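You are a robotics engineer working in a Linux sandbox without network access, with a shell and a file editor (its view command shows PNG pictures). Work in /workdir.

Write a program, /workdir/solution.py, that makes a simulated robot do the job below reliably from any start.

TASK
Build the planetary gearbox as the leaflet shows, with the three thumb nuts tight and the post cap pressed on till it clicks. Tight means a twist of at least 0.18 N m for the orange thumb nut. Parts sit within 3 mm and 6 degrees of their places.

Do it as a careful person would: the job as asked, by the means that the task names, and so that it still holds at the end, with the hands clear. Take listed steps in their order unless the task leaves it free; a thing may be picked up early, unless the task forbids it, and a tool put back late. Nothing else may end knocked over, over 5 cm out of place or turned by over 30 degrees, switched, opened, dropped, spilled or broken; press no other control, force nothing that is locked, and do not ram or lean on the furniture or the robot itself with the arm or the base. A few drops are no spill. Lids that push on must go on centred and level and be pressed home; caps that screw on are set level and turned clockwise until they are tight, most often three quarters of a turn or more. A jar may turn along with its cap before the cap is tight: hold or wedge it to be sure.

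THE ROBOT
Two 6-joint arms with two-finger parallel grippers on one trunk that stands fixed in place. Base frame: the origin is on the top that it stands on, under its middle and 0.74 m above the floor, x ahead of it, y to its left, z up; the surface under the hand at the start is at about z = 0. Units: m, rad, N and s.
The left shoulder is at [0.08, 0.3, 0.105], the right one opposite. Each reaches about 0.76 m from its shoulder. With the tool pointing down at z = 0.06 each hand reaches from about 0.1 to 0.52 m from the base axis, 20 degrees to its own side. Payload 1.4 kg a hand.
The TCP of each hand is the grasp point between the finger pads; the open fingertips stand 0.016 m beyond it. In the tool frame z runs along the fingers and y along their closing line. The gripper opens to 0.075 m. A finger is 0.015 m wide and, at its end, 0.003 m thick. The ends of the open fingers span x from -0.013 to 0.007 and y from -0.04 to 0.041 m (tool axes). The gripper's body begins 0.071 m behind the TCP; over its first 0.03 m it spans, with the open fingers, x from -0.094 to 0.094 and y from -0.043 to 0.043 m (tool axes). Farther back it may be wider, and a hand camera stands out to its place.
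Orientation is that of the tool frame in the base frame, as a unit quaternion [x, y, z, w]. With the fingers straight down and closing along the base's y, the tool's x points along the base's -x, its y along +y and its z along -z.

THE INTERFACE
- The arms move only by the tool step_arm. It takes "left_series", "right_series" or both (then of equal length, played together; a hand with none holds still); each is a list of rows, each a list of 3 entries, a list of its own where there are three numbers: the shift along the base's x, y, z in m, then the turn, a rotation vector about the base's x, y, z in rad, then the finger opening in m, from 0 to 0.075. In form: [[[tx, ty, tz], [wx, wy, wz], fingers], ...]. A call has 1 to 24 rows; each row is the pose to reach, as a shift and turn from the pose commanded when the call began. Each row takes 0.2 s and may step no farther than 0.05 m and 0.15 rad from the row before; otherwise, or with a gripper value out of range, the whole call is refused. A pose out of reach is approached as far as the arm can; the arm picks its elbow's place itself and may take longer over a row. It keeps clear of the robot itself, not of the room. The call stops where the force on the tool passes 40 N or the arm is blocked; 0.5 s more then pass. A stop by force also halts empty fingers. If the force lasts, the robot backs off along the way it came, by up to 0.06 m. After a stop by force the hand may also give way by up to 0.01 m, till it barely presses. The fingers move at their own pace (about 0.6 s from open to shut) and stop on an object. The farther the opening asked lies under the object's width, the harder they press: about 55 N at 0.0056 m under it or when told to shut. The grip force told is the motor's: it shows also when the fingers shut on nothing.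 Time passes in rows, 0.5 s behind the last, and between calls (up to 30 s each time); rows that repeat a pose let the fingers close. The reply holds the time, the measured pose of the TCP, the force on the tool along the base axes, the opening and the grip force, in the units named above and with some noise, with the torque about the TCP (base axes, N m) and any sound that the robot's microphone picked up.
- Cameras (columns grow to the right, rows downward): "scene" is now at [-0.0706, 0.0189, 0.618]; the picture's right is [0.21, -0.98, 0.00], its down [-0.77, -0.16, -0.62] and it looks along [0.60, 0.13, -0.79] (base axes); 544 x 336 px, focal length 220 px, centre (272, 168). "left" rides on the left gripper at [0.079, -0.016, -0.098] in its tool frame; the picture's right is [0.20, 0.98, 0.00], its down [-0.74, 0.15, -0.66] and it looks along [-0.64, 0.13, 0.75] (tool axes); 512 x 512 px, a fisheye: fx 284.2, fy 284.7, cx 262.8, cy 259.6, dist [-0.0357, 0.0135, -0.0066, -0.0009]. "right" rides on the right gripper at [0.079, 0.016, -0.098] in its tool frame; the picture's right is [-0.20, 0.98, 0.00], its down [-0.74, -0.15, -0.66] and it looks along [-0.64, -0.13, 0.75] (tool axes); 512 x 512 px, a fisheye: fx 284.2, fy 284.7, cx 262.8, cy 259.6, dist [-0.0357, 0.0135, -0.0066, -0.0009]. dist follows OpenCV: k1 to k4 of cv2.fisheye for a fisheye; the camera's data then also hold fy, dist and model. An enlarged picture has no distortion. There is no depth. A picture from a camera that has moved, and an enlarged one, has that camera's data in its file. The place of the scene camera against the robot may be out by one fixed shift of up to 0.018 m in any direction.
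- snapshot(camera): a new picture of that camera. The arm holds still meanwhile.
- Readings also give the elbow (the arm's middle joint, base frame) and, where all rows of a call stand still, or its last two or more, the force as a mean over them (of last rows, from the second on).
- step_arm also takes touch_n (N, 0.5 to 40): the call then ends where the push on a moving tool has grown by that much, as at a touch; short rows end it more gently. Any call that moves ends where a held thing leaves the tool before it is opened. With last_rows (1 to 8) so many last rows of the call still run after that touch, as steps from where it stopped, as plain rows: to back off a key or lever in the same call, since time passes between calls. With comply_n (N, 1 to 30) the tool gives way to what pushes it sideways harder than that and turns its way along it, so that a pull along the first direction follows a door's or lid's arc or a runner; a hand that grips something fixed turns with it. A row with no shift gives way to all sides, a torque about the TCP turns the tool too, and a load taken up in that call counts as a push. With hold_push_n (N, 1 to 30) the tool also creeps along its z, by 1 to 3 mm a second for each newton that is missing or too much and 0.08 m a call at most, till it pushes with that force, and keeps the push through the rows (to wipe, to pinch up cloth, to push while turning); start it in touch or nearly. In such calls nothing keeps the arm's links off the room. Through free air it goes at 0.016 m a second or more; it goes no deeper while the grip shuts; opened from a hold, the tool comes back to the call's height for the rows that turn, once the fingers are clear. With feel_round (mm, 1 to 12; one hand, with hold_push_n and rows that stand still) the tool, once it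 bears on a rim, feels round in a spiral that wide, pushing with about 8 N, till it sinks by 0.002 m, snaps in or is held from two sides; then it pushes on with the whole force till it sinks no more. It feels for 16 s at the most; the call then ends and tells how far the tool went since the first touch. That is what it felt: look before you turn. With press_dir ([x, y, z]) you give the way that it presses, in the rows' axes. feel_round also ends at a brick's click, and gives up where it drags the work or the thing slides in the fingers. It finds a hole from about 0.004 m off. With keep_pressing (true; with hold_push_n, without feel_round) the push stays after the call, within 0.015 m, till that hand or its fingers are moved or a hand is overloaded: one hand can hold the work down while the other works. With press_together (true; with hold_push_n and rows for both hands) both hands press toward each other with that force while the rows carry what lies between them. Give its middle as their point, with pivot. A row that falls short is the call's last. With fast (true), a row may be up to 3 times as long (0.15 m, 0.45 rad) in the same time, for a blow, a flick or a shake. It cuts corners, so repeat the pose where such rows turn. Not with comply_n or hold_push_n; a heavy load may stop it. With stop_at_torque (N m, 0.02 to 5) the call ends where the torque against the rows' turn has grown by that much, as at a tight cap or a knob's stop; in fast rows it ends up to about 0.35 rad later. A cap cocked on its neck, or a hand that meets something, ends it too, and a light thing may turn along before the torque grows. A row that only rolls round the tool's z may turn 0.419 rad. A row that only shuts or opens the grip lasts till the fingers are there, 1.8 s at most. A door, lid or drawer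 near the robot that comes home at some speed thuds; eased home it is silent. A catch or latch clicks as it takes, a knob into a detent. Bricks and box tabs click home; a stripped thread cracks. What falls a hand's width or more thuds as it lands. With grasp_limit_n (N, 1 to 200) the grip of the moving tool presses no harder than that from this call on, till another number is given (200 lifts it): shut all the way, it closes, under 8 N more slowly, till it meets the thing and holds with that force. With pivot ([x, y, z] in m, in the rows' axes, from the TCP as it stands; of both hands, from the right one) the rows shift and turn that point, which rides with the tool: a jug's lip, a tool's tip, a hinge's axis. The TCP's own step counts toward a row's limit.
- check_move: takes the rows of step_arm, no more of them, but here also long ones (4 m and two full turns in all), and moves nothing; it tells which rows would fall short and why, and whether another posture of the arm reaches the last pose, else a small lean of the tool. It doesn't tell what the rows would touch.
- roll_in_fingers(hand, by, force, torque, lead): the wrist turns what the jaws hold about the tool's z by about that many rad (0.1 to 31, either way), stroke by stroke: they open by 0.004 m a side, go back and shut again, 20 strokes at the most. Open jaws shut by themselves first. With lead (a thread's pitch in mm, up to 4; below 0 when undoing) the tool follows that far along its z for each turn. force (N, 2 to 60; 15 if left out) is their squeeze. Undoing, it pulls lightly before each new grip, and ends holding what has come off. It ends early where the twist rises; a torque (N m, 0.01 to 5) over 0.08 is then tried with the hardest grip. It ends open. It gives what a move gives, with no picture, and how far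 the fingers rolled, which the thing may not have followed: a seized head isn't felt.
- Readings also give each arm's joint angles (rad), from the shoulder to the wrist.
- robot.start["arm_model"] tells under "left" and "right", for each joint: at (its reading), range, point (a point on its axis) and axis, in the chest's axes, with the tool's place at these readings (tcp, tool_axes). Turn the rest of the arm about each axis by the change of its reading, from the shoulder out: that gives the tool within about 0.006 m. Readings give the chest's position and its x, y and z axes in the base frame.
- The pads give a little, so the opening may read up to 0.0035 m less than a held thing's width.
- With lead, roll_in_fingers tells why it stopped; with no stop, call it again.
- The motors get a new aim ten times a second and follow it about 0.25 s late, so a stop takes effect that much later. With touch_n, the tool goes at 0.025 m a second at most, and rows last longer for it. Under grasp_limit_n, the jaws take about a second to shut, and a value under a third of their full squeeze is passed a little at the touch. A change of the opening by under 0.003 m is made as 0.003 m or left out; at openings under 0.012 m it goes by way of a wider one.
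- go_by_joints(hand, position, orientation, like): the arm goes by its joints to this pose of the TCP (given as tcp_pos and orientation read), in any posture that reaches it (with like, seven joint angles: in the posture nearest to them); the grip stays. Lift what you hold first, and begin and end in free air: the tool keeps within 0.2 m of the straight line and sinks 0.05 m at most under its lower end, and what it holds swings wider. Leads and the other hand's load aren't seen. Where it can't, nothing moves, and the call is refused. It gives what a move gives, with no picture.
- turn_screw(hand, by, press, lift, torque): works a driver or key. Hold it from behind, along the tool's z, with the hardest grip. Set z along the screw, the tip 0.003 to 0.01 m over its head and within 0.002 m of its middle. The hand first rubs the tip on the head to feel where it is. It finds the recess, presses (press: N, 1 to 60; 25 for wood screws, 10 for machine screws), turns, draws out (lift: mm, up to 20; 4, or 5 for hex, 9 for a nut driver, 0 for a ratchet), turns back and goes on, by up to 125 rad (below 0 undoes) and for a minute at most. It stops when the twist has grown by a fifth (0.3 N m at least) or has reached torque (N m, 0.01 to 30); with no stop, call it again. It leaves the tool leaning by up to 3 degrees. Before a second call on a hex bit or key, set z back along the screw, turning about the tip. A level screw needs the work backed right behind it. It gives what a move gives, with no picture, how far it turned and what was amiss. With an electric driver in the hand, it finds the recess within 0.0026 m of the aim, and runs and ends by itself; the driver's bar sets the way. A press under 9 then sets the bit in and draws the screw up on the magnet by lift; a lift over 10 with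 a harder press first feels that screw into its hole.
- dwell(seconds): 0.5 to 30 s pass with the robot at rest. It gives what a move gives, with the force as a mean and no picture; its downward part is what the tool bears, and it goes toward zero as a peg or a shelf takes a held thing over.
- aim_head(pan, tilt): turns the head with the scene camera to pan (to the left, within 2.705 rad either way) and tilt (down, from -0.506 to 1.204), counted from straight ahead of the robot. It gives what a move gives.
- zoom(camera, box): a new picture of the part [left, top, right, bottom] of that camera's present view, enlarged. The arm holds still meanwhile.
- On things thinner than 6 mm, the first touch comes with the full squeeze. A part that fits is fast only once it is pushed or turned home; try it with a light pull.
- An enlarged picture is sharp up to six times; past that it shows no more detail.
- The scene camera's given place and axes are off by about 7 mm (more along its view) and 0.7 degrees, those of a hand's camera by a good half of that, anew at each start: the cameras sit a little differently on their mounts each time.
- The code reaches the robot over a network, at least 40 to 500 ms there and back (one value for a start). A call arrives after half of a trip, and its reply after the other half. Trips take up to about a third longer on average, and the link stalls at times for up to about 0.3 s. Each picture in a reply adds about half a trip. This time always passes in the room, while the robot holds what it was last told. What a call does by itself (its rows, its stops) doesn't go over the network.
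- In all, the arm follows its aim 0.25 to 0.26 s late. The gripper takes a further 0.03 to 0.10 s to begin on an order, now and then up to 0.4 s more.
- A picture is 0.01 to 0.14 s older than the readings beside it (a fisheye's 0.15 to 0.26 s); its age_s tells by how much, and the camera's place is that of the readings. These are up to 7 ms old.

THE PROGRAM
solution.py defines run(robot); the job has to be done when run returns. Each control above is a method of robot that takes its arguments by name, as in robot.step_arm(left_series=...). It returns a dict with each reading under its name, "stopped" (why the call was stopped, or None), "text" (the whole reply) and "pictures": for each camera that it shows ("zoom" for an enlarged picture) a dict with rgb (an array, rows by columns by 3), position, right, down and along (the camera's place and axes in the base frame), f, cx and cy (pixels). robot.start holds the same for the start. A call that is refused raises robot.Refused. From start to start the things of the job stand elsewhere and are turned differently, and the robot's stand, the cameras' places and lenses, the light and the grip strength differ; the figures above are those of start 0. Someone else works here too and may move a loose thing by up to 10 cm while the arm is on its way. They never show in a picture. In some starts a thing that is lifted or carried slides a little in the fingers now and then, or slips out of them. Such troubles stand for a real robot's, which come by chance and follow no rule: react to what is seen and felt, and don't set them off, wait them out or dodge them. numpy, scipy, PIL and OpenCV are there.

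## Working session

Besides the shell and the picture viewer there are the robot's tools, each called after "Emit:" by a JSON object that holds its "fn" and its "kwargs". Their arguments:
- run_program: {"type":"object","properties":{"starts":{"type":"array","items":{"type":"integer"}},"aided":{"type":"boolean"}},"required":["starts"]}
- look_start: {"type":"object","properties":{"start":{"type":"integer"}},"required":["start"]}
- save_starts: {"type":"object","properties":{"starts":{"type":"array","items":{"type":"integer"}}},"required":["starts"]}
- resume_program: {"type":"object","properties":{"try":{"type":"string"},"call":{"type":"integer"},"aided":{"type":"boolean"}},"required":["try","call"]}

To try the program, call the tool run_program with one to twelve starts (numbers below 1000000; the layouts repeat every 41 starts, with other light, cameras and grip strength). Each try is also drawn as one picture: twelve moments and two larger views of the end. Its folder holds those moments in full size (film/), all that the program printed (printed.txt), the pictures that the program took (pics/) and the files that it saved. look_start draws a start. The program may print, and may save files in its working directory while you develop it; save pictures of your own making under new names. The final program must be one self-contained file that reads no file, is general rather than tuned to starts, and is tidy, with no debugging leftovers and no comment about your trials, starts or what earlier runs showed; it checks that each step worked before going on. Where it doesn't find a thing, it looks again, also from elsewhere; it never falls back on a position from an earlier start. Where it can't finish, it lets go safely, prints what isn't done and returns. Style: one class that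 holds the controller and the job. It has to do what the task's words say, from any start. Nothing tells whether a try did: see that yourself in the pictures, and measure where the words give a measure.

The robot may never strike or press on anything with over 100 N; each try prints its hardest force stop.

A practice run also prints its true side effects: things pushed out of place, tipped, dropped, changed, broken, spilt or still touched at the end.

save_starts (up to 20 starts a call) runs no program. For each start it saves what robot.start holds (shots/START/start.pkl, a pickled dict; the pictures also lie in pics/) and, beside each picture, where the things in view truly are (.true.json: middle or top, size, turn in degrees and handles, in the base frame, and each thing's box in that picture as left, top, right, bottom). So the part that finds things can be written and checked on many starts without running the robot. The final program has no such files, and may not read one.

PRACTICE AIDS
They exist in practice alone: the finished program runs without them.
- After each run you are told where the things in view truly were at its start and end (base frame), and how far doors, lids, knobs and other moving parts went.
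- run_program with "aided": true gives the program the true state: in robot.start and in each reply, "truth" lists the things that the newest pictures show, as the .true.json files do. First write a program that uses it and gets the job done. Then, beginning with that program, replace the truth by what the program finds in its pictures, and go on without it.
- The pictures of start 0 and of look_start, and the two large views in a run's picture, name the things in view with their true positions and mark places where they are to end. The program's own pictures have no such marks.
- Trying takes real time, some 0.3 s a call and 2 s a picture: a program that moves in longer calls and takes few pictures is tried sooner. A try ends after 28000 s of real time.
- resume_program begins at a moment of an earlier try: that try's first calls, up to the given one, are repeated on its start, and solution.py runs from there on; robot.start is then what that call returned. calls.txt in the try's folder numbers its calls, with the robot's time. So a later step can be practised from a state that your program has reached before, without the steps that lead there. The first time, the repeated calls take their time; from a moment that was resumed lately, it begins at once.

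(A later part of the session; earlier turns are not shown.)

```bash
cd /workdir; cp solution.py data/final_044.py; diff data/final_041.py solution.py | grep '^[<>]' | cut -c1-125 | head -120; python -c "
import importlib.util as u;s=u.spec_from_file_location('s','solution.py');m=u.module_from_spec(s);s.loader.exec_module(m);print(m.run)"; rm -rf __pycache__
```

```text
> LEAFLET_WIDTH, LEAFLET_LEAN = 0.44, 0.36
> def leaflet_inset(view, mat):
>     """How far right of the mat's left edge the leaflet behind it begins: where a sheet that wide shows most print."""
>     cell = 0.004
>     ys, heights = mat.left + np.arange(0.06, -0.68, -cell), np.arange(0.005, 0.1, cell)[:, None]
>     sheet = np.stack(np.broadcast_arrays(mat.far + 0.02 + LEAFLET_LEAN * heights, ys, heights), -1)
>     shades = log_colours(view.picture, 0.6).mean(2)
>     detail = np.abs(shades - cv2.GaussianBlur(shades, (0, 0), 2))
>     profile = np.minimum(sample(detail, pixels_of(view, sheet)), 0.06).mean(0)
>     sums = np.convolve(profile, np.ones(int(LEAFLET_WIDTH / cell)), 'valid')
>     return mat.left - ys[np.argmax(sums)]
> 
> 
< SEAT_TWIST, TIGHT_TWIST, WIND_PACE = 0.08, 0.28, 1.2
> SEAT_TWIST, TIGHT_TWIST, WIND_PACE, MOST_PULL = 0.08, 0.28, 1.2, 4 * MM
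<         self.mat = self.base = self.grid_shift = self.lost_at = self.threaded = None
>         self.mat = self.inset = self.base = self.grid_shift = self.lost_at = self.threaded = None
>     def beside_leaflet(self, x, y):
>         """How far a place is within the free table on either side of the leaflet."""
>         left = self.mat.left - self.inset
>         aside = np.maximum(y - left, np.minimum(left - LEAFLET_WIDTH - y, y - self.mat.right))
>         return np.minimum(aside - 0.015, self.mat.far + 0.17 - x)
> 
<         leaflet = (self.mat.far - x) * 0.94 + z * 0.34 - 0.7 * radius
>         leaflet = np.maximum((self.mat.far + LEAFLET_LEAN * z - x) * 0.94 - 0.7 * radius,
>                              self.beside_leaflet(x, y) - radius)
<             tint = mat_tint(picture, camera_pose(picture))
<             self.mat = None if tint is None else mat_edges([make_view(picture, camera_pose(picture))], tint)
>             view, tint = make_view(picture, camera_pose(picture)), mat_tint(picture, camera_pose(picture))
>             self.mat = None if tint is None else mat_edges([view], tint)
>                 self.inset = leaflet_inset(view, self.mat)
>     def on_table(self, x, y):
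>         """Whether a part may stand at a place."""
>         free = (x < self.mat.far + 0.025) | (self.beside_leaflet(x, y) > 0)
>         return free & (x > -0.12) & (y < self.mat.left + 0.1)
> 
<                    if score > (0.35 if self.lacking(kind) > 0 else 0.55)
<                    and -0.12 < guess[0, 3] < self.mat.far + 0.025 and guess[1, 3] < self.mat.left + 0.1]
>                    if score > (0.35 if self.lacking(kind) > 0 else 0.55) and self.on_table(*guess[:2, 3])]
<         spots = table_spots(-0.05, mat.far + 0.04, mat.right - 0.07, mat.left + 0.09)
>         spots = table_spots(-0.05, mat.far + 0.14, mat.right - 0.07, mat.left + 0.09)
>         spots = spots[self.on_table(spots[:, 0] - 0.015, spots[:, 1])]
<     def wind(self, arm, nut, grip, first, last, pace):
<         """Turn the hand about a nut's axis from one heading to another. Returns the twist that it then exerts."""
<         def posture_at(share):
<             return self.posture(arm, nut @ upright(0, 0, 0, first + share * (last - first)) @ grip.tool)
< 
<         return self.follow(arm, self.paced(arm, posture_at, pace))[arm.side + '_moment'][2]
>     def wind(self, arm, stroke, first, last, pace):
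>         """Turn the hand along a stroke from one heading to another. Returns the twist that it then exerts."""
>         path = self.paced(arm, lambda share: self.posture(arm, stroke(first + share * (last - first))), pace)
>         return self.follow(arm, path)[arm.side + '_moment'][2]
<     def turn_nut(self, arm, nut, grip, first, last):
>     def turn_nut(self, arm, stroke, first, last):
<             self.strokes[-1][1] = self.wind(arm, nut, grip, heading, heading - step, min(5 * step, WIND_PACE))
>             self.strokes[-1][1] = self.wind(arm, stroke, heading, heading - step, min(5 * step, WIND_PACE))
<         """Run a nut down its thread stroke by stroke, until it is tight."""
<         nut = upright(*part.pose[:2, 3], NUT_SEAT)
>         """Run a nut down its thread stroke by stroke, until it is tight. A base that creeps away is led back."""
>         def stroke(heading):
>             pull = np.clip((home - nut)[:3, 3], -MOST_PULL, MOST_PULL) * (first - heading) / (first - last)
>             return pose(pull) @ nut @ upright(0, 0, 0, heading) @ grip.tool
> 
>         home = nut = upright(*part.pose[:2, 3], NUT_SEAT)
<         tool = nut @ upright(0, 0, 0, first) @ grip.tool
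<         self.travel(arm, self.posture(arm, raised(tool, NUT_LIFT)))
>         self.travel(arm, self.posture(arm, raised(stroke(first), NUT_LIFT)))
<         self.glide(arm, tool)
>         self.glide(arm, stroke(first))
<             heading, tight = self.turn_nut(arm, nut, grip, first, last)
>             heading, tight = self.turn_nut(arm, stroke, first, last)
<             self.wind(arm, nut, grip, heading, first, WIND_PACE)
>             self.wind(arm, stroke, heading, first, WIND_PACE)
<function run at 0x7f3cde2cbec0>
```

Emit:
{"fn": "run_program", "kwargs": {"starts": [29,30,31,32,33,34,35,36]}}

```text
start 29: the program ran to its end; ended at 1712 s after 1802 calls; force stops 0; side effects: none; picture: runs/044_start29/film.png
truly, at the start (base frame, m): gearbox base middle [0.317, 0.066, 0.045], turned -15.0 degrees; sealed bearing middle [0.28, 0.357, 0.005], turned 61.0 degrees; planet carrier middle [0.129, 0.177, 0.016], turned 103.0 degrees; ring gear middle [0.415, 0.294, 0.024], turned 179.0 degrees; planet gear middle [0.546, 0.349, 0.014], turned 10.0 degrees; planet gear middle [0.166, 0.015, 0.014], turned -48.0 degrees; planet gear middle [0.52, 0.19, 0.014], turned 5.0 degrees; sun gear middle [0.333, -0.075, 0.025], turned -172.0 degrees; three-armed cover middle [0.393, -0.217, 0.004], turned 166.0 degrees; hand crank middle [0.477, 0.011, 0.018], turned 91.0 degrees; orange thumb nut middle [0.192, -0.205, 0.008], turned 61.0 degrees; orange thumb nut middle [0.271, -0.243, 0.008], turned -106.0 degrees; orange thumb nut middle [0.069, -0.077, 0.008], turned -104.0 degrees; post cap middle [0.101, 0.006, 0.008], turned 171.0 degrees; driver module middle [0.395, -0.333, 0.019], turned -90.0 degrees; driver module middle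 [0.445, -0.333, 0.019], turned -90.0 degrees
truly, at the end (base frame, m): gearbox base middle [0.317, 0.066, 0.045], turned -15.0 degrees; sealed bearing middle [0.315, 0.057, 0.015], turned 0.0 degrees; planet carrier middle [0.322, 0.059, 0.035], turned 106.0 degrees; ring gear middle [0.307, 0.055, 0.034], turned 105.0 degrees; planet gear middle [0.293, 0.078, 0.041], turned 16.0 degrees; planet gear middle [0.307, 0.028, 0.041], turned -45.0 degrees; planet gear middle [0.344, 0.065, 0.041], turned 13.0 degrees; sun gear middle [0.315, 0.057, 0.052], turned -105.0 degrees; three-armed cover middle [0.325, 0.047, 0.062], turned -135.0 degrees; hand crank middle [0.329, 0.054, 0.086], turned -15.0 degrees; orange thumb nut middle [0.254, 0.041, 0.074], turned 64.0 degrees; orange thumb nut middle [0.358, 0.013, 0.074], turned 149.0 degrees; orange thumb nut middle [0.331, 0.117, 0.074], turned -150.0 degrees; post cap middle [0.314, 0.057, 0.087], turned 169.0 degrees; driver module middle [0.345, -0.333, 0.019], turned -90.0 degrees; driver module middle [0.395, -0.333, 0.019], turned -90.0 degrees
Setback: left arm: a pose was out of reach.
The gearbox is built.

start 30: the program ran to its end; ended at 2076 s after 1767 calls; force stops 0; side effects: none; picture: runs/044_start30/film.png
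truly, at the start (base frame, m): gearbox base middle [0.466, 0.057, 0.045], turned 179.0 degrees; sealed bearing middle [0.312, -0.013, 0.005], turned -176.0 degrees; planet carrier middle [0.244, 0.122, 0.016], turned -3.0 degrees; ring gear middle [0.412, 0.357, 0.024], turned 78.0 degrees; planet gear middle [0.332, 0.101, 0.014], turned -174.0 degrees; planet gear middle [0.234, 0.34, 0.014], turned -65.0 degrees; planet gear middle [0.312, 0.201, 0.014], turned -160.0 degrees; sun gear middle [0.098, 0.021, 0.025], turned 139.0 degrees; three-armed cover middle [0.473, -0.131, 0.004], turned -90.0 degrees; hand crank middle [0.447, 0.195, 0.018], turned 40.0 degrees; orange thumb nut middle [0.314, -0.118, 0.008], turned 35.0 degrees; orange thumb nut middle [0.24, -0.208, 0.008], turned 1.0 degrees; orange thumb nut middle [0.246, -0.067, 0.008], turned 166.0 degrees; post cap middle [0.138, 0.167, 0.008], turned -21.0 degrees; driver module middle [0.395, -0.283, 0.019], turned -90.0 degrees; driver module middle [0.445, -0.283, 0.019], turned -90.0 degrees
truly, at the end (base frame, m): gearbox base middle [0.472, 0.048, 0.045], turned 167.0 degrees; planet carrier middle [0.479, 0.052, 0.035], turned 49.0 degrees; ring gear middle [0.468, 0.062, 0.034], turned 47.0 degrees; planet gear middle [0.479, 0.086, 0.041], turned 137.0 degrees; planet gear middle [0.495, 0.037, 0.041], turned -164.0 degrees; planet gear middle [0.445, 0.047, 0.041], turned 167.0 degrees; sun gear middle [0.474, 0.057, 0.052], turned -101.0 degrees; three-armed cover middle [0.488, 0.062, 0.062], turned -73.0 degrees; hand crank middle [0.46, 0.06, 0.086], turned 169.0 degrees; orange thumb nut middle [0.46, -0.003, 0.074], turned -22.0 degrees; orange thumb nut middle [0.428, 0.099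, 0.074], turned -4.0 degrees; orange thumb nut middle [0.533, 0.075, 0.074], turned -129.0 degrees; post cap middle [0.474, 0.057, 0.087], turned -33.0 degrees; driver module middle [0.345, -0.283, 0.019], turned -90.0 degrees; plug-in relay middle [0.345, -0.348, 0.019], turned -90.0 degrees; driver module middle [0.395, -0.283, 0.019], turned -90.0 degrees
Setback: a pose is out of reach.
Setback: left arm: a pose was out of reach.
The gearbox is built.

start 31: the program ran to its end; ended at 1898 s after 1695 calls; force stops 0; side effects: none; picture: runs/044_start31/film.png
truly, at the start (base frame, m): gearbox base middle [0.282, 0.02, 0.045], turned -101.0 degrees; sealed bearing middle [0.181, 0.295, 0.005], turned 13.0 degrees; planet carrier middle [0.438, 0.142, 0.016], turned 156.0 degrees; ring gear middle [0.408, 0.329, 0.024], turned -70.0 degrees; planet gear middle [0.294, 0.208, 0.014], turned -18.0 degrees; planet gear middle [0.284, 0.344, 0.014], turned -91.0 degrees; planet gear middle [0.121, 0.131, 0.014], turned -109.0 degrees; sun gear middle [0.125, -0.076, 0.025], turned -172.0 degrees; three-armed cover middle [0.416, -0.148, 0.004], turned -97.0 degrees; hand crank middle [0.442, -0.002, 0.018], turned -62.0 degrees; orange thumb nut middle [0.19, 0.133, 0.008], turned 137.0 degrees; orange thumb nut middle [0.202, -0.162, 0.008], turned 21.0 degrees; orange thumb nut middle [0.262, -0.144, 0.008], turned 26.0 degrees; post cap middle [0.39, 0.066, 0.008], turned 13.0 degrees; driver module middle [0.395, -0.383, 0.019], turned -90.0 degrees; driver module middle [0.345, -0.383, 0.019], turned -90.0 degrees
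truly, at the end (base frame, m): gearbox base middle [0.281, 0.02, 0.045], turned -101.0 degrees; sealed bearing middle [0.272, 0.022, 0.015], turned -91.0 degrees; planet carrier middle [0.277, 0.027, 0.035], turned 138.0 degrees; ring gear middle [0.279, 0.02, 0.034], turned -101.0 degrees; planet gear middle [0.243, 0.028, 0.041], turned -42.0 degrees; planet gear middle [0.292, 0.044, 0.041], turned -71.0 degrees; planet gear middle [0.281, -0.007, 0.041], turned -43.0 degrees; sun gear middle [0.272, 0.021, 0.052], turned -101.0 degrees; three-armed cover middle [0.287, 0.019, 0.062], turned -101.0 degrees; hand crank middle [0.27, 0.007, 0.086], turned -101.0 degrees; orange thumb nut middle [0.333, 0.01, 0.074], turned 103.0 degrees; orange thumb nut middle [0.231, -0.025, 0.074], turned 50.0 degrees; orange thumb nut middle [0.252, 0.081, 0.074], turned -103.0 degrees; post cap middle [0.272, 0.022, 0.087], turned -35.0 degrees; driver module middle [0.345, -0.383, 0.019], turned -90.0 degrees; driver module middle [0.395, -0.383, 0.019], turned -90.0 degrees
Setback: the cap slipped out of the fingers.
The gearbox is built.

start 32: the program ran to its end; ended at 1592 s after 1258 calls; force stops 1, the hardest at 41 N; side effects: none; picture: runs/044_start32/film.png
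truly, at the start (base frame, m): gearbox base middle [0.37, 0.146, 0.045], turned 109.0 degrees; sealed bearing middle [0.523, 0.205, 0.005], turned -7.0 degrees; planet carrier middle [0.257, 0.476, 0.016], turned -98.0 degrees; ring gear middle [0.415, 0.409, 0.024], turned -101.0 degrees; planet gear middle [0.267, -0.009, 0.014], turned 149.0 degrees; planet gear middle [0.296, 0.331, 0.014], turned 98.0 degrees; planet gear middle [0.371, 0.276, 0.014], turned 174.0 degrees; sun gear middle [0.281, 0.275, 0.025], turned 169.0 degrees; three-armed cover middle [0.454, -0.058, 0.004], turned -118.0 degrees; hand crank middle [0.288, -0.085, 0.018], turned -111.0 degrees; orange thumb nut middle [0.206, 0.114, 0.008], turned -168.0 degrees; orange thumb nut middle [0.164, -0.108, 0.008], turned 58.0 degrees; orange thumb nut middle [0.335, -0.158, 0.008], turned 121.0 degrees; post cap middle [0.339, -0.022, 0.008], turned 19.0 degrees; driver module middle [0.395, -0.283, 0.019], turned -90.0 degrees; driver module middle [0.445, -0.283, 0.019], turned -90.0 degrees
truly, at the end (base frame, m): gearbox base middle [0.377, 0.153, 0.045], turned 99.0 degrees; planet carrier middle [0.393, 0.156, 0.035], turned 101.0 degrees; ring gear middle [0.377, 0.153, 0.034], turned 99.0 degrees; planet gear middle [0.366, 0.177, 0.041], turned -170.0 degrees; planet gear middle [0.375, 0.126, 0.041], turned 7.0 degrees; planet gear middle [0.415, 0.159, 0.041], turned 129.0 degrees; sun gear middle [0.385, 0.154, 0.052], turned 101.0 degrees; three-armed cover middle [0.392, 0.169, 0.062], turned -21.0 degrees; hand crank middle [0.382, 0.168, 0.086], turned 101.0 degrees; orange thumb nut middle [0.324, 0.145, 0.074], turned -156.0 degrees; orange thumb nut middle [0.408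, 0.212, 0.074], turned 116.0 degrees; orange thumb nut middle [0.424, 0.106, 0.074], turned 152.0 degrees; post cap middle [0.386, 0.155, 0.087], turned 120.0 degrees; driver module middle [0.345, -0.283, 0.019], turned -90.0 degrees; driver module middle [0.395, -0.283, 0.019], turned -90.0 degrees; plug-in relay middle [0.345, -0.348, 0.019], turned -90.0 degrees
Setback: left arm: a pose was out of reach.
The gearbox is built.

start 33: the program ran to its end; ended at 2086 s after 1898 calls; force stops 0; side effects: none; picture: runs/044_start33/film.png
truly, at the start (base frame, m): gearbox base middle [0.266, 0.015, 0.045], turned -90.0 degrees; sealed bearing middle [0.298, 0.333, 0.005], turned -33.0 degrees; planet carrier middle [0.394, 0.077, 0.016], turned -50.0 degrees; ring gear middle [0.372, 0.223, 0.024], turned 170.0 degrees; planet gear middle [0.123, 0.098, 0.014], turned -4.0 degrees; planet gear middle [0.184, 0.196, 0.014], turned 87.0 degrees; sun gear middle [0.295, -0.151, 0.025], turned -19.0 degrees; three-armed cover middle [0.413, -0.27, 0.004], turned 91.0 degrees; hand crank middle [0.398, -0.123, 0.018], turned -142.0 degrees; orange thumb nut middle [0.377, -0.046, 0.008], turned 152.0 degrees; orange thumb nut middle [0.095, -0.134, 0.008], turned -154.0 degrees; orange thumb nut middle [0.166, -0.161, 0.008], turned -40.0 degrees; post cap middle [0.153, 0.261, 0.008], turned -12.0 degrees; driver module middle [0.395, -0.383, 0.019], turned -90.0 degrees; driver module middle [0.345, -0.383, 0.019], turned -90.0 degrees; driver module middle [0.295, -0.383, 0.019], turned -90.0 degrees
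truly, at the end (base frame, m): gearbox base middle [0.267, 0.017, 0.045], turned -92.0 degrees; sealed bearing middle [0.259, 0.017, 0.015], turned -96.0 degrees; planet carrier middle [0.251, 0.018, 0.035], turned -93.0 degrees; ring gear middle [0.255, 0.011, 0.034], turned 148.0 degrees; planet gear middle [0.229, 0.019, 0.041], turned 88.0 degrees; planet gear middle [0.275, 0.043, 0.041], turned 88.0 degrees; planet gear middle [0.272, -0.009, 0.041], turned -1.0 degrees; sun gear middle [0.259, 0.017, 0.052], turned -2.0 degrees; three-armed cover middle [0.251, 0.004, 0.062], turned 148.0 degrees; hand crank middle [0.258, 0.003, 0.086], turned -92.0 degrees; orange thumb nut middle [0.32, 0.015, 0.074], turned 13.0 degrees; orange thumb nut middle [0.225, -0.035, 0.074], turned 77.0 degrees; orange thumb nut middle [0.229, 0.072, 0.074], turned -23.0 degrees; post cap middle [0.258, 0.017, 0.087], turned 3.0 degrees
The gearbox is built.

start 34: the program ran to its end; ended at 1878 s after 1513 calls; force stops 0; side effects: none; picture: runs/044_start34/film.png
truly, at the start (base frame, m): gearbox base middle [0.344, 0.031, 0.045], turned -76.0 degrees; sealed bearing middle [0.502, -0.016, 0.005], turned -76.0 degrees; planet carrier middle [0.266, 0.275, 0.016], turned -150.0 degrees; ring gear middle [0.467, 0.285, 0.024], turned -80.0 degrees; planet gear middle [0.501, 0.161, 0.014], turned -28.0 degrees; planet gear middle [0.182, 0.439, 0.014], turned 98.0 degrees; planet gear middle [0.355, 0.371, 0.014], turned 117.0 degrees; sun gear middle [0.19, -0.117, 0.025], turned 65.0 degrees; three-armed cover middle [0.396, -0.198, 0.004], turned -74.0 degrees; hand crank middle [0.103, -0.146, 0.018], turned -173.0 degrees; orange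 thumb nut middle [0.159, 0.184, 0.008], turned -161.0 degrees; orange thumb nut middle [0.26, -0.106, 0.008], turned 163.0 degrees; orange thumb nut middle [0.268, -0.222, 0.008], turned 4.0 degrees; post cap middle [0.471, 0.084, 0.008], turned -75.0 degrees; driver module middle [0.395, -0.333, 0.019], turned -90.0 degrees; driver module middle [0.445, -0.333, 0.019], turned -90.0 degrees
truly, at the end (base frame, m): gearbox base middle [0.342, 0.032, 0.045], turned -77.0 degrees; planet carrier middle [0.336, 0.037, 0.035], turned 161.0 degrees; ring gear middle [0.332, 0.023, 0.034], turned 162.0 degrees; planet gear middle [0.304, 0.023, 0.041], turned -48.0 degrees; planet gear middle [0.343, 0.058, 0.041], turned -19.0 degrees; planet gear middle [0.354, 0.007, 0.041], turned -17.0 degrees; sun gear middle [0.334, 0.029, 0.052], turned 103.0 degrees; three-armed cover middle [0.349, 0.033, 0.062], turned -77.0 degrees; hand crank middle [0.337, 0.015, 0.086], turned -77.0 degrees; orange thumb nut middle [0.292, 0.076, 0.074], turned 131.0 degrees; orange thumb nut middle [0.394, 0.044, 0.074], turned 67.0 degrees; orange thumb nut middle [0.315, -0.029, 0.074], turned -88.0 degrees; post cap middle [0.334, 0.03, 0.087], turned -106.0 degrees; driver module middle [0.345, -0.333, 0.019], turned -90.0 degrees
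Setback: the grip on the planet failed.
Setback: the sun slipped out of the fingers.
The gearbox is built.

start 35: the program ran to its end; ended at 1725 s after 1822 calls; force stops 0; side effects: none; picture: runs/044_start35/film.png
truly, at the start (base frame, m): gearbox base middle [0.301, 0.059, 0.045], turned -91.0 degrees; sealed bearing middle [0.24, 0.249, 0.005], turned 8.0 degrees; planet carrier middle [0.46, 0.141, 0.016], turned -140.0 degrees; ring gear middle [0.397, 0.329, 0.024], turned -123.0 degrees; planet gear middle [0.174, 0.186, 0.014], turned -44.0 degrees; planet gear middle [0.427, 0.049, 0.014], turned 19.0 degrees; planet gear middle [0.192, 0.018, 0.014], turned -4.0 degrees; sun gear middle [0.105, -0.134, 0.025], turned 37.0 degrees; three-armed cover middle [0.519, -0.237, 0.004], turned -73.0 degrees; hand crank middle [0.354, -0.092, 0.018], turned 158.0 degrees; orange thumb nut middle [0.307, -0.249, 0.008], turned 95.0 degrees; orange thumb nut middle [0.277, -0.069, 0.008], turned -61.0 degrees; orange thumb nut middle [0.489, 0.037, 0.008], turned -158.0 degrees; post cap middle [0.413, -0.07, 0.008], turned -95.0 degrees; driver module middle [0.395, -0.383, 0.019], turned -90.0 degrees; driver module middle [0.445, -0.383, 0.019], turned -90.0 degrees
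truly, at the end (base frame, m): gearbox base middle [0.301, 0.061, 0.045], turned -92.0 degrees; planet carrier middle [0.284, 0.061, 0.035], turned -94.0 degrees; ring gear middle [0.288, 0.055, 0.034], turned 148.0 degrees; planet gear middle [0.308, 0.085, 0.041], turned -63.0 degrees; planet gear middle [0.262, 0.063, 0.041], turned 87.0 degrees; sun gear middle [0.292, 0.061, 0.052], turned -3.0 degrees; three-armed cover middle [0.285, 0.075, 0.062], turned 28.0 degrees; hand crank middle [0.291, 0.046, 0.086], turned -92.0 degrees; orange thumb nut middle [0.258, 0.009, 0.074], turned 114.0 degrees; orange thumb nut middle [0.353, 0.059, 0.074], turned -14.0 degrees; orange thumb nut middle [0.263, 0.116, 0.074], turned -138.0 degrees; post cap middle [0.292, 0.061, 0.087], turned -100.0 degrees; driver module middle [0.345, -0.383, 0.019], turned -90.0 degrees; driver module middle [0.395, -0.383, 0.019], turned -90.0 degrees; driver module middle [0.295, -0.383, 0.019], turned -90.0 degrees
Setback: the bearing slipped out of the fingers.
Setback: the sun is not where it was.
The gearbox is built.

start 36: the program ran to its end; ended at 1845 s after 2082 calls; force stops 0; side effects: none; picture: runs/044_start36/film.png
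truly, at the start (base frame, m): gearbox base middle [0.34, 0.047, 0.045], turned -122.0 degrees; sealed bearing middle [0.254, -0.178, 0.005], turned 101.0 degrees; planet carrier middle [0.112, 0.121, 0.016], turned -116.0 degrees; ring gear middle [0.449, 0.349, 0.024], turned -85.0 degrees; planet gear middle [0.216, 0.211, 0.014], turned 118.0 degrees; planet gear middle [0.33, 0.218, 0.014], turned -161.0 degrees; planet gear middle [0.454, 0.195, 0.014], turned -104.0 degrees; sun gear middle [0.181, -0.195, 0.025], turned 134.0 degrees; three-armed cover middle [0.414, -0.165, 0.004], turned 13.0 degrees; hand crank middle [0.537, -0.236, 0.018], turned -26.0 degrees; orange thumb nut middle [0.04, -0.114, 0.008], turned -121.0 degrees; orange thumb nut middle [0.295, -0.249, 0.008], turned -170.0 degrees; post cap middle [0.483, 0.008, 0.008], turned -11.0 degrees; driver module middle [0.395, -0.383, 0.019], turned -90.0 degrees; driver module middle [0.345, -0.383, 0.019], turned -90.0 degrees; driver module middle [0.295, -0.383, 0.019], turned -90.0 degrees
truly, at the end (base frame, m): gearbox base middle [0.341, 0.047, 0.045], turned -122.0 degrees; ring gear middle [0.34, 0.048, 0.034], turned -123.0 degrees; planet gear middle [0.309, 0.069, 0.041], turned 146.0 degrees; planet gear middle [0.332, 0.023, 0.041], turned -31.0 degrees; sun gear middle [0.333, 0.052, 0.052], turned 147.0 degrees; three-armed cover middle [0.334, 0.068, 0.062], turned -2.0 degrees; hand crank middle [0.537, -0.236, 0.018], turned -26.0 degrees; orange thumb nut middle [0.142, -0.351, 0.008], turned -76.0 degrees; orange thumb nut middle [0.336, 0.114, 0.074], turned -153.0 degrees; orange thumb nut middle [0.386, 0.019, 0.074], turned -155.0 degrees; post cap middle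 [0.483, 0.008, 0.008], turned -11.0 degrees
Setback: no hand can take the nut to its place.
Setback: no hand can take the nut to its place.
Setback: no hand can take the nut to its place.
Setback: no hand can take the nut to its place.
Setback: no hand can take the nut to its place.
Setback: no hand can take the nut to its place.
Setback: no hand can take the nut to its place.
Setback: no hand can take the nut to its place.
Setback: no hand can take the nut to its place.
Setback: no hand can take the nut to its place.
Setback: no hand can take the nut to its place.
Setback: no hand can take the nut to its place.
Setback: no hand can take the nut to its place.
Setback: no hand can take the nut to its place.
Setback: no hand can take the nut to its place.
Setback: no hand can take the nut to its place.
Setback: no hand can take the nut to its place.
Setback: no hand can take the nut to its place.
Setback: no hand can take the nut to its place.
Setback: no hand can take the nut to its place.
Stopped because the nut could not be mounted. Not done: nut, crank, cap.
```

View /workdir/runs/044_start36/film.png

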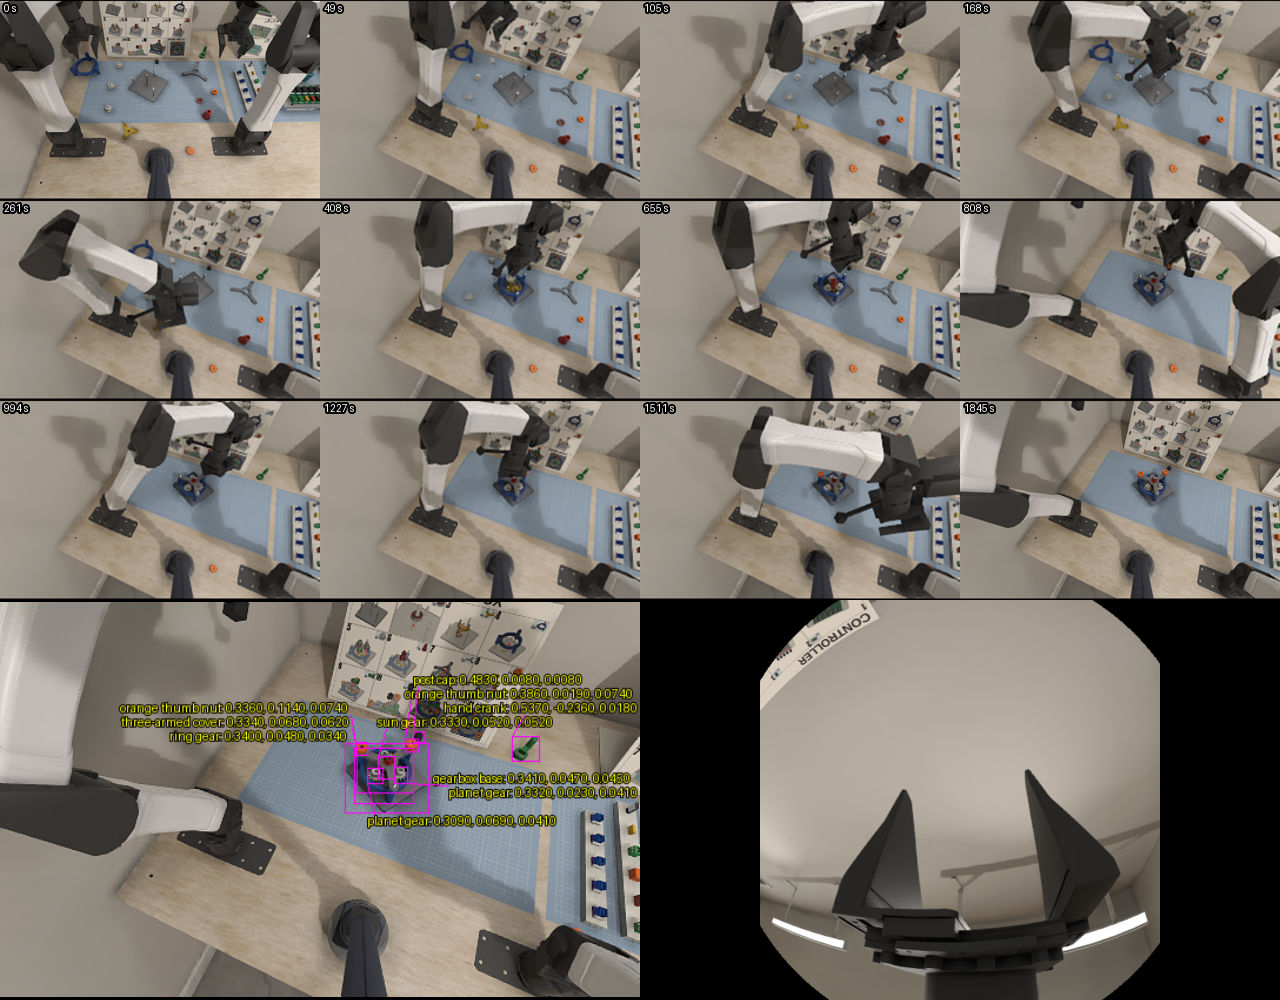

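```bash
cd /workdir; cat src/i_kinds.py; cat src/e_arm.py
```

```text
# ---------------------------------------------------------------- the kinds of parts and the leaflet's steps

AROUND, BOTH_WAYS = np.arange(24) * FULL / 24, (0, np.pi)
GEARS, DRIVERS = ('planet', 'sun'), ('sun', 'crank')
# How much wider than a part the fingers open, and how far a finger may sweep it along.
PICK_SLACK, REGRIP_SLACK, RELEASE_SLACK, STROKE_SLACK, SWEEP = 0.012, 0.007, 0.005, 0.014, 0.015
NUT_SEAT, THREAD, PITCH = 0.066, 0.006, 0.001
SHOULDER = 0.0117  # The crank may tip over the sun's shoulder until the cap holds it down.
TILTS, RIGHTING_TILTS = (0.15, 0.0, 0.3, 0.45, 0.6, 0.78, -0.15, -0.3), (0.78, 0.62, 0.4, 0.15, -0.15, -0.4, -0.56)
# How a fallen part can lie: its tilt and the bearing of the side that is down, in degrees.
FALLEN = {'bearing': [(90, 0)], 'carrier': [(100.5, 90)], 'planet': [(90, 15), (119.5, 15), (180, 0)],
          'sun': [(99.5, 0)], 'nut': [(39.3, 0), (90, 0), (180, 0)],
          'crank': [(90, 76.8), (90, 283.2), (150, 172), (150, 188)], 'cap': [(90, 0), (180, 0)]}
# Where a fallen part is taken: a point and the width there, in mm.
WAISTS = {'bearing': ((0, 0, 4.5), 30), 'carrier': ((0, -28, 5), 16), 'planet': ((0, 0, 8.5), 33.3),
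          'sun': ((0, 0, 30), 23), 'nut': ((0, 0, 10.7), 25.5), 'crank': ((35, 0, 25), 15), 'cap': ((0, 0, 8), 20)}
# Name, place on the base, height of the seat and height at which the part meets its pin; in mm.
STEPS = [('bearing', (0, 0), 10, POST_TOP), ('carrier', (0, 0), 19, POST_TOP), ('ring', (0, 0), 10, STUD_TOP),
         *[('planet', pin, 26.5, 19 + PIN_TOP) for pin in PINS], ('sun', (0, 0), 26.5, POST_TOP),
         ('cover', (0, 0), 58, STUD_TOP), *[('nut', stud, 66, STUD_TOP) for stud in STUDS],
         ('crank', (0, 0), 67.5, 76.5), ('cap', (0, 0), 79, POST_TOP)]


def grip_places():
    """For each kind: the spot between the pads, the hand's heading, the width, the fingertips' height and a cost."""
    def round_grips(width, floor):
        return [((0, 0), yaw, width, floor, 0) for yaw in AROUND]

    def across_arms(radius, phase, cost):
        return [(polar(radius, arm), arm + way, 16, 1.3, cost) for arm in THIRDS + phase for way in BOTH_WAYS]

    return {
        'base': [], 'bearing': round_grips(30, 1.5), 'planet': round_grips(18, 15.5), 'sun': round_grips(23, 29),
        'nut': round_grips(25.5, 5.5), 'cap': round_grips(20, 3), 'cover': across_arms(32, 0, 0),
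        'carrier': [(polar(-12, arm), arm + np.pi / 2 + way, 52, 1.3, 0) for arm in THIRDS for way in BOTH_WAYS]
        + across_arms(20, np.pi, 0.8),
        'ring': [(stud, at + way + yaw + np.pi / 2, 16.9, 32.7, 0.8 * abs(yaw)) for stud, at in zip(STUDS, THIRDS)
                 for way in BOTH_WAYS for yaw in np.linspace(-0.75, 0.75, 7)],
        'crank': [((0, 0), yaw + way, 31, 1.5, 0.3 * abs(yaw)) for yaw in np.linspace(-0.6, 0.6, 7)
                  for way in BOTH_WAYS]}


def make_grip(spot, yaw, width, floor, cost, tilt):
    """A grip, with the tool's pose in the part's frame."""
    rotation, pinch = hand_pose((0, 0, 0), yaw, tilt)[:3, :3], np.array([0.5 + 5 * tilt, 0, 12])
    height = floor + 3.5 * np.cos(tilt) + ((7 if tilt > 0 else -4.5) - pinch[0]) * np.sin(tilt)
    return SimpleNamespace(tool=pose((np.r_[spot, height] - rotation @ pinch) * MM, rotation), width=width * MM,
                           aside=0.0, cost=cost + 1.5 * abs(tilt - TILTS[0]) + 2 * max(-tilt, 0))


def opening_for(grip, slack):
    return grip.width + 2 * abs(grip.aside) + slack


def sweeping_grips(kind):
    """Grips that begin off to one side, so that one finger sweeps the part to the middle as the hand shuts."""
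    grips = [SimpleNamespace(tool=grip.tool @ pose((0, aside, 0)), width=grip.width, aside=aside, cost=grip.cost + 2.5)
             for grip in kind.grips for aside in (-SWEEP, SWEEP)]
    return [grip for grip in grips if opening_for(grip, PICK_SLACK) <= OPEN]


def swept_points(kind, grip, gripper):
    """Points, in the part's frame, that the fingers pass as they shut, and those of the part if it is swept along."""
    fingers = [hand_points(gripper, grip.width + share * abs(grip.aside)) for share in (0, 1)]
    part = [apply(inverse(grip.tool), kind.dots) + (0, grip.aside, 0)] if grip.aside else []
    return apply(grip.tool, np.concatenate(fingers + part))


def righting_grips(kind, frame, gripper):
    """Grips on a fallen part whose closing line is level and square to the part's axis."""
    waist, width = WAISTS[kind.name]
    *spot, height = apply(frame, np.multiply(waist, MM)) / MM
    yaws = np.arctan2(frame[1, 2], frame[0, 2]) + (np.array(BOTH_WAYS) if on_its_side(frame) else AROUND)
    grips = [make_grip(spot, yaw, width, max(height - 7, 1.5), 0, tilt) for yaw in yaws for tilt in RIGHTING_TILTS]
    for grip in grips:
        grip.tool = inverse(frame) @ grip.tool
        grip.cost = 3 * abs(np.arctan2(-grip.tool[2, 0], -grip.tool[2, 2]) - 0.11)
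    hand = hand_points(gripper, (width + 2) * MM)
    return [grip for grip in grips if not filled(kind.model, apply(grip.tool, hand)).any()]


def lowest(model, frame):
    return apply(frame, model.points)[:, 2].min()


def fallen_pose(model, tilt, bearing):
    """The pose of a part that lies like this, with its middle over the origin."""
    frame = pose(rotation=turn((0, np.radians(tilt), 0)) @ turn((0, 0, -np.radians(bearing))))
    return pose(-np.r_[apply(frame, model.skin.mean(0))[:2], lowest(model, frame)]) @ frame


def make_kinds():
    """What is known of each kind of part. Its outline repeats after one turn, and its details after another."""
    plain, third = ['plain', 'dark'], FULL / 3
    looks = {'base': (plain, 20, FULL / 4, FULL), 'bearing': (['red', *plain], 1, 0, 0),
             'carrier': (['yellow', 'plain'], 3, third, third), 'ring': (['blue'], 3, third, third),
             'planet': (plain, 7, 0, FULL / 12), 'sun': (['red'], 8, 0, FULL / 4), 'cover': (plain, 4, third, third),
             'nut': (['orange'], 4, 0, 0), 'crank': (['green'], 3, FULL, FULL), 'cap': (['dark'], 7, 0, 0)}
    trials = {name: [upright(0, 0, 0, yaw) for yaw in np.linspace(-0.08, 0.08, 9)]
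              for name in ('carrier', 'ring', 'cover', 'crank')}
    trials['base'] = [upright(0, 9 * MM, 0, yaw + less) @ upright(0, -9 * MM)
                      for yaw in AROUND[::6] for less in np.linspace(-0.06, 0.06, 7)]
    for name, count in (('planet', 6), ('sun', 18), ('nut', 5)):
        trials[name] = [upright(0, 0, 0, np.radians(5 * step)) for step in range(count)]
    leans = [upright(SHOULDER, 0) @ pose(rotation=turn((0, lean, 0))) @ upright(-SHOULDER, 0)
             for lean in (0, 0.1, 0.2, 0.3)]
    kinds, places = {}, grip_places()
    for name, shape in part_shapes().items():
        colours, thinnest, outline_period, period = looks[name]
        model = make_model(*shape)
        kinds[name] = SimpleNamespace(
            name=name, model=model, colours=colours, thinnest=thinnest * MM, outline_period=outline_period,
            period=period, trials=trials.get(name, [np.eye(4)]), dots=thinned(model.skin, 1.4 * MM),
            area=model.voxels.any(0).sum() * model.cell ** 2, height=model.points[:, 2].max(),
            radius=np.linalg.norm(model.points[:, :2], axis=1).max(), pressed=name in ('bearing', 'cap'),
            standoff=THREAD * (name == 'nut'), wide=name in ('ring', 'cover'),
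            leans=leans if name == 'crank' else leans[:1],
            grips=[make_grip(*place, tilt) for place in places[name] for tilt in TILTS], middle=model.skin.mean(0),
            rests=[np.eye(4)], falls=[fallen_pose(model, *way) for way in FALLEN.get(name, ())])
    return kinds


def copies(kind, frame):
    """The poses in which a part looks just as it does in this one."""
    yaws = np.arange(0, FULL - 0.01, kind.period) if kind.period else AROUND
    return [frame @ upright(0, 0, 0, yaw) for yaw in yaws]


def copy_like(kind, frame, other):
    """The copy of a pose that is turned most like another pose."""
    yaw = yaw_of(inverse(frame) @ other)
    return frame @ upright(0, 0, 0, yaw - wrapped(yaw, kind.period) if kind.period else yaw)

# ---------------------------------------------------------------- arm kinematics
# Joint angles: turn of the foot, shoulder, elbow, wrist pitch, wrist side, roll; alike for both arms.

OPEN, STIFFNESS = 0.075, 3500.0
JOINT_PLAY = np.array([0.0018, 0.0035, 0.003, 0.0065, 0.007, 0.008])
JOINT_WEIGHT = np.array([1.0, 1.5, 1.5, 1.0, 1.0, 0.6])
MOST_MISS = np.r_[[1.5 * MM] * 3, [0.015] * 3]
PARKED = np.array([0.0, -0.5, 1.25, 0.9, 0.0, 0.0])


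def read_pose(reply, side):
    return pose(reply[side + '_tcp_pos'], Rotation.from_quat(reply[side + '_orientation']).as_matrix())


def arm_geometry(start, side):
    """Link lengths and joint limits from the robot's own model of an arm."""
    model, real = start['arm_model'][side], [0, 1, 3, 4, 5, 6]
    points = np.array(model['point'])[real] + start['chest position']
    axes, at = unit(np.array(model['axis'])[real]), np.array(model['at'])[real]
    tool = np.array(model['tool_axes'])
    tcp = np.array(model['tcp']) + start['chest position']
    signs = np.sign([axes[0, 2], 1, 1, 1, axes[4] @ tool[0], axes[5] @ tool[2]])
    wrist = points[4] + axes[4] * ((points[5] - points[4]) @ axes[4])
    upper, fore = points[2] - points[1], points[3] - points[2]
    bend = np.arccos(unit(upper) @ unit(fore)) - at[2]
    limits = (np.array(model['range'])[real] - [[0], [0], [-bend], [bend], [np.pi / 2], [0]]) * signs[:, None]
    return SimpleNamespace(
        foot=np.r_[points[0, :2], points[1, 2]], shoulder=np.linalg.norm((points[1] - points[0])[:2]),
        upper=np.linalg.norm(upper), fore=np.linalg.norm(fore), wrist=np.linalg.norm(wrist - points[3]),
        hand=tool @ (tcp - wrist), low=limits.min(1), high=limits.max(1),
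        camera=inverse(read_pose(start, side)) @ camera_pose(start['pictures'][side]))


def link_frames(arm, angles):
    """Frames at the shoulder, the elbow, the wrist's pitch joint, the wrist's centre and the TCP."""
    frame = pose(arm.foot, turn((0, 0, angles[0]))) @ pose((arm.shoulder, 0, 0), turn((0, angles[1], 0)))
    frames = [frame]
    for shift, rotation in (((0, 0, arm.upper), turn((0, angles[2], 0))), ((0, 0, arm.fore), turn((0, angles[3], 0))),
                            ((0, 0, arm.wrist), turn((angles[4], 0, 0)) @ turn((0, 0, angles[5]))), (arm.hand, None)):
        frames.append(frames[-1] @ pose(shift, rotation))
    return frames


def forward(arm, angles):
    return link_frames(arm, angles)[-1]


def backward(arm, tool):
    """Joint angles for a pose of the TCP, or None where the links are too short."""
    wrist = tool[:3, 3] - tool[:3, :3] @ arm.hand - arm.foot
    heading = np.arctan2(wrist[1], wrist[0])
    local = turn((0, 0, -heading)) @ tool[:3, :3]
    pitch = np.arctan2(local[0, 2], local[2, 2]) % (2 * np.pi)
    out = np.hypot(wrist[0], wrist[1]) - arm.shoulder - arm.wrist * np.sin(pitch)
    rise = wrist[2] - arm.wrist * np.cos(pitch)
    cosine = (out ** 2 + rise ** 2 - arm.upper ** 2 - arm.fore ** 2) / (2 * arm.upper * arm.fore)
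    if abs(cosine) > 1:
        return None
    elbow = np.arccos(cosine)
    shoulder = np.arctan2(out, rise) - np.arctan2(arm.fore * np.sin(elbow), arm.upper + arm.fore * cosine)
    return np.array([heading, shoulder, elbow, pitch - shoulder - elbow,
                     -np.arcsin(local[1, 2]), np.arctan2(local[1, 0], local[1, 1])])


def jacobian(shape, angles, point):
    """How a point that rides with the tool shifts and turns with each joint."""
    frames = [true_tool(shape, angles + 1e-5 * joint) @ pose(point) for joint in np.eye(7, 6)]
    return np.array([difference(frame, frames[6]) / 1e-5 for frame in frames[:6]]).T


def hand_pose(position, yaw, tilt):
    """The fingers point down, tilted away from the camera's side toward the heading yaw."""
    return pose(position, turn((0, 0, yaw)) @ turn((0, np.pi - tilt, 0)))


def zoom_box(picture, point, half):
    """The box of a hand camera's picture whose enlargement shows that much round a point of the camera's frame."""
    depth = max(point[2], 0.3 * np.linalg.norm(point))
    centre, half = point[:2] / depth, min(half * np.linalg.norm(point) / depth ** 2, 0.8)
    size, wanted = np.array(picture['rgb'].shape[1::-1]), np.r_[centre - half, centre + half]
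    box = np.tile(project(picture, np.r_[centre, 1.0]), 2) + [-20, -20, 20, 20]
    for _ in range(30):
        corners = rays(picture, box[[[0, 1], [2, 1], [0, 3], [2, 3]]] - 0.5)
        corners = corners[:, :2] / np.maximum(corners[:, 2:], 0.1)
        box += (wanted - np.r_[corners.min(0), corners.max(0)]) * picture['f'] * 0.6 / (1 + 1.5 * np.max(wanted ** 2))
        box = np.clip(box, [0, 0, 20, 20], np.r_[size - 20, size])
        box[2:] = np.maximum(box[2:], box[:2] + 20)
    return [round(float(edge), 1) for edge in box]
```

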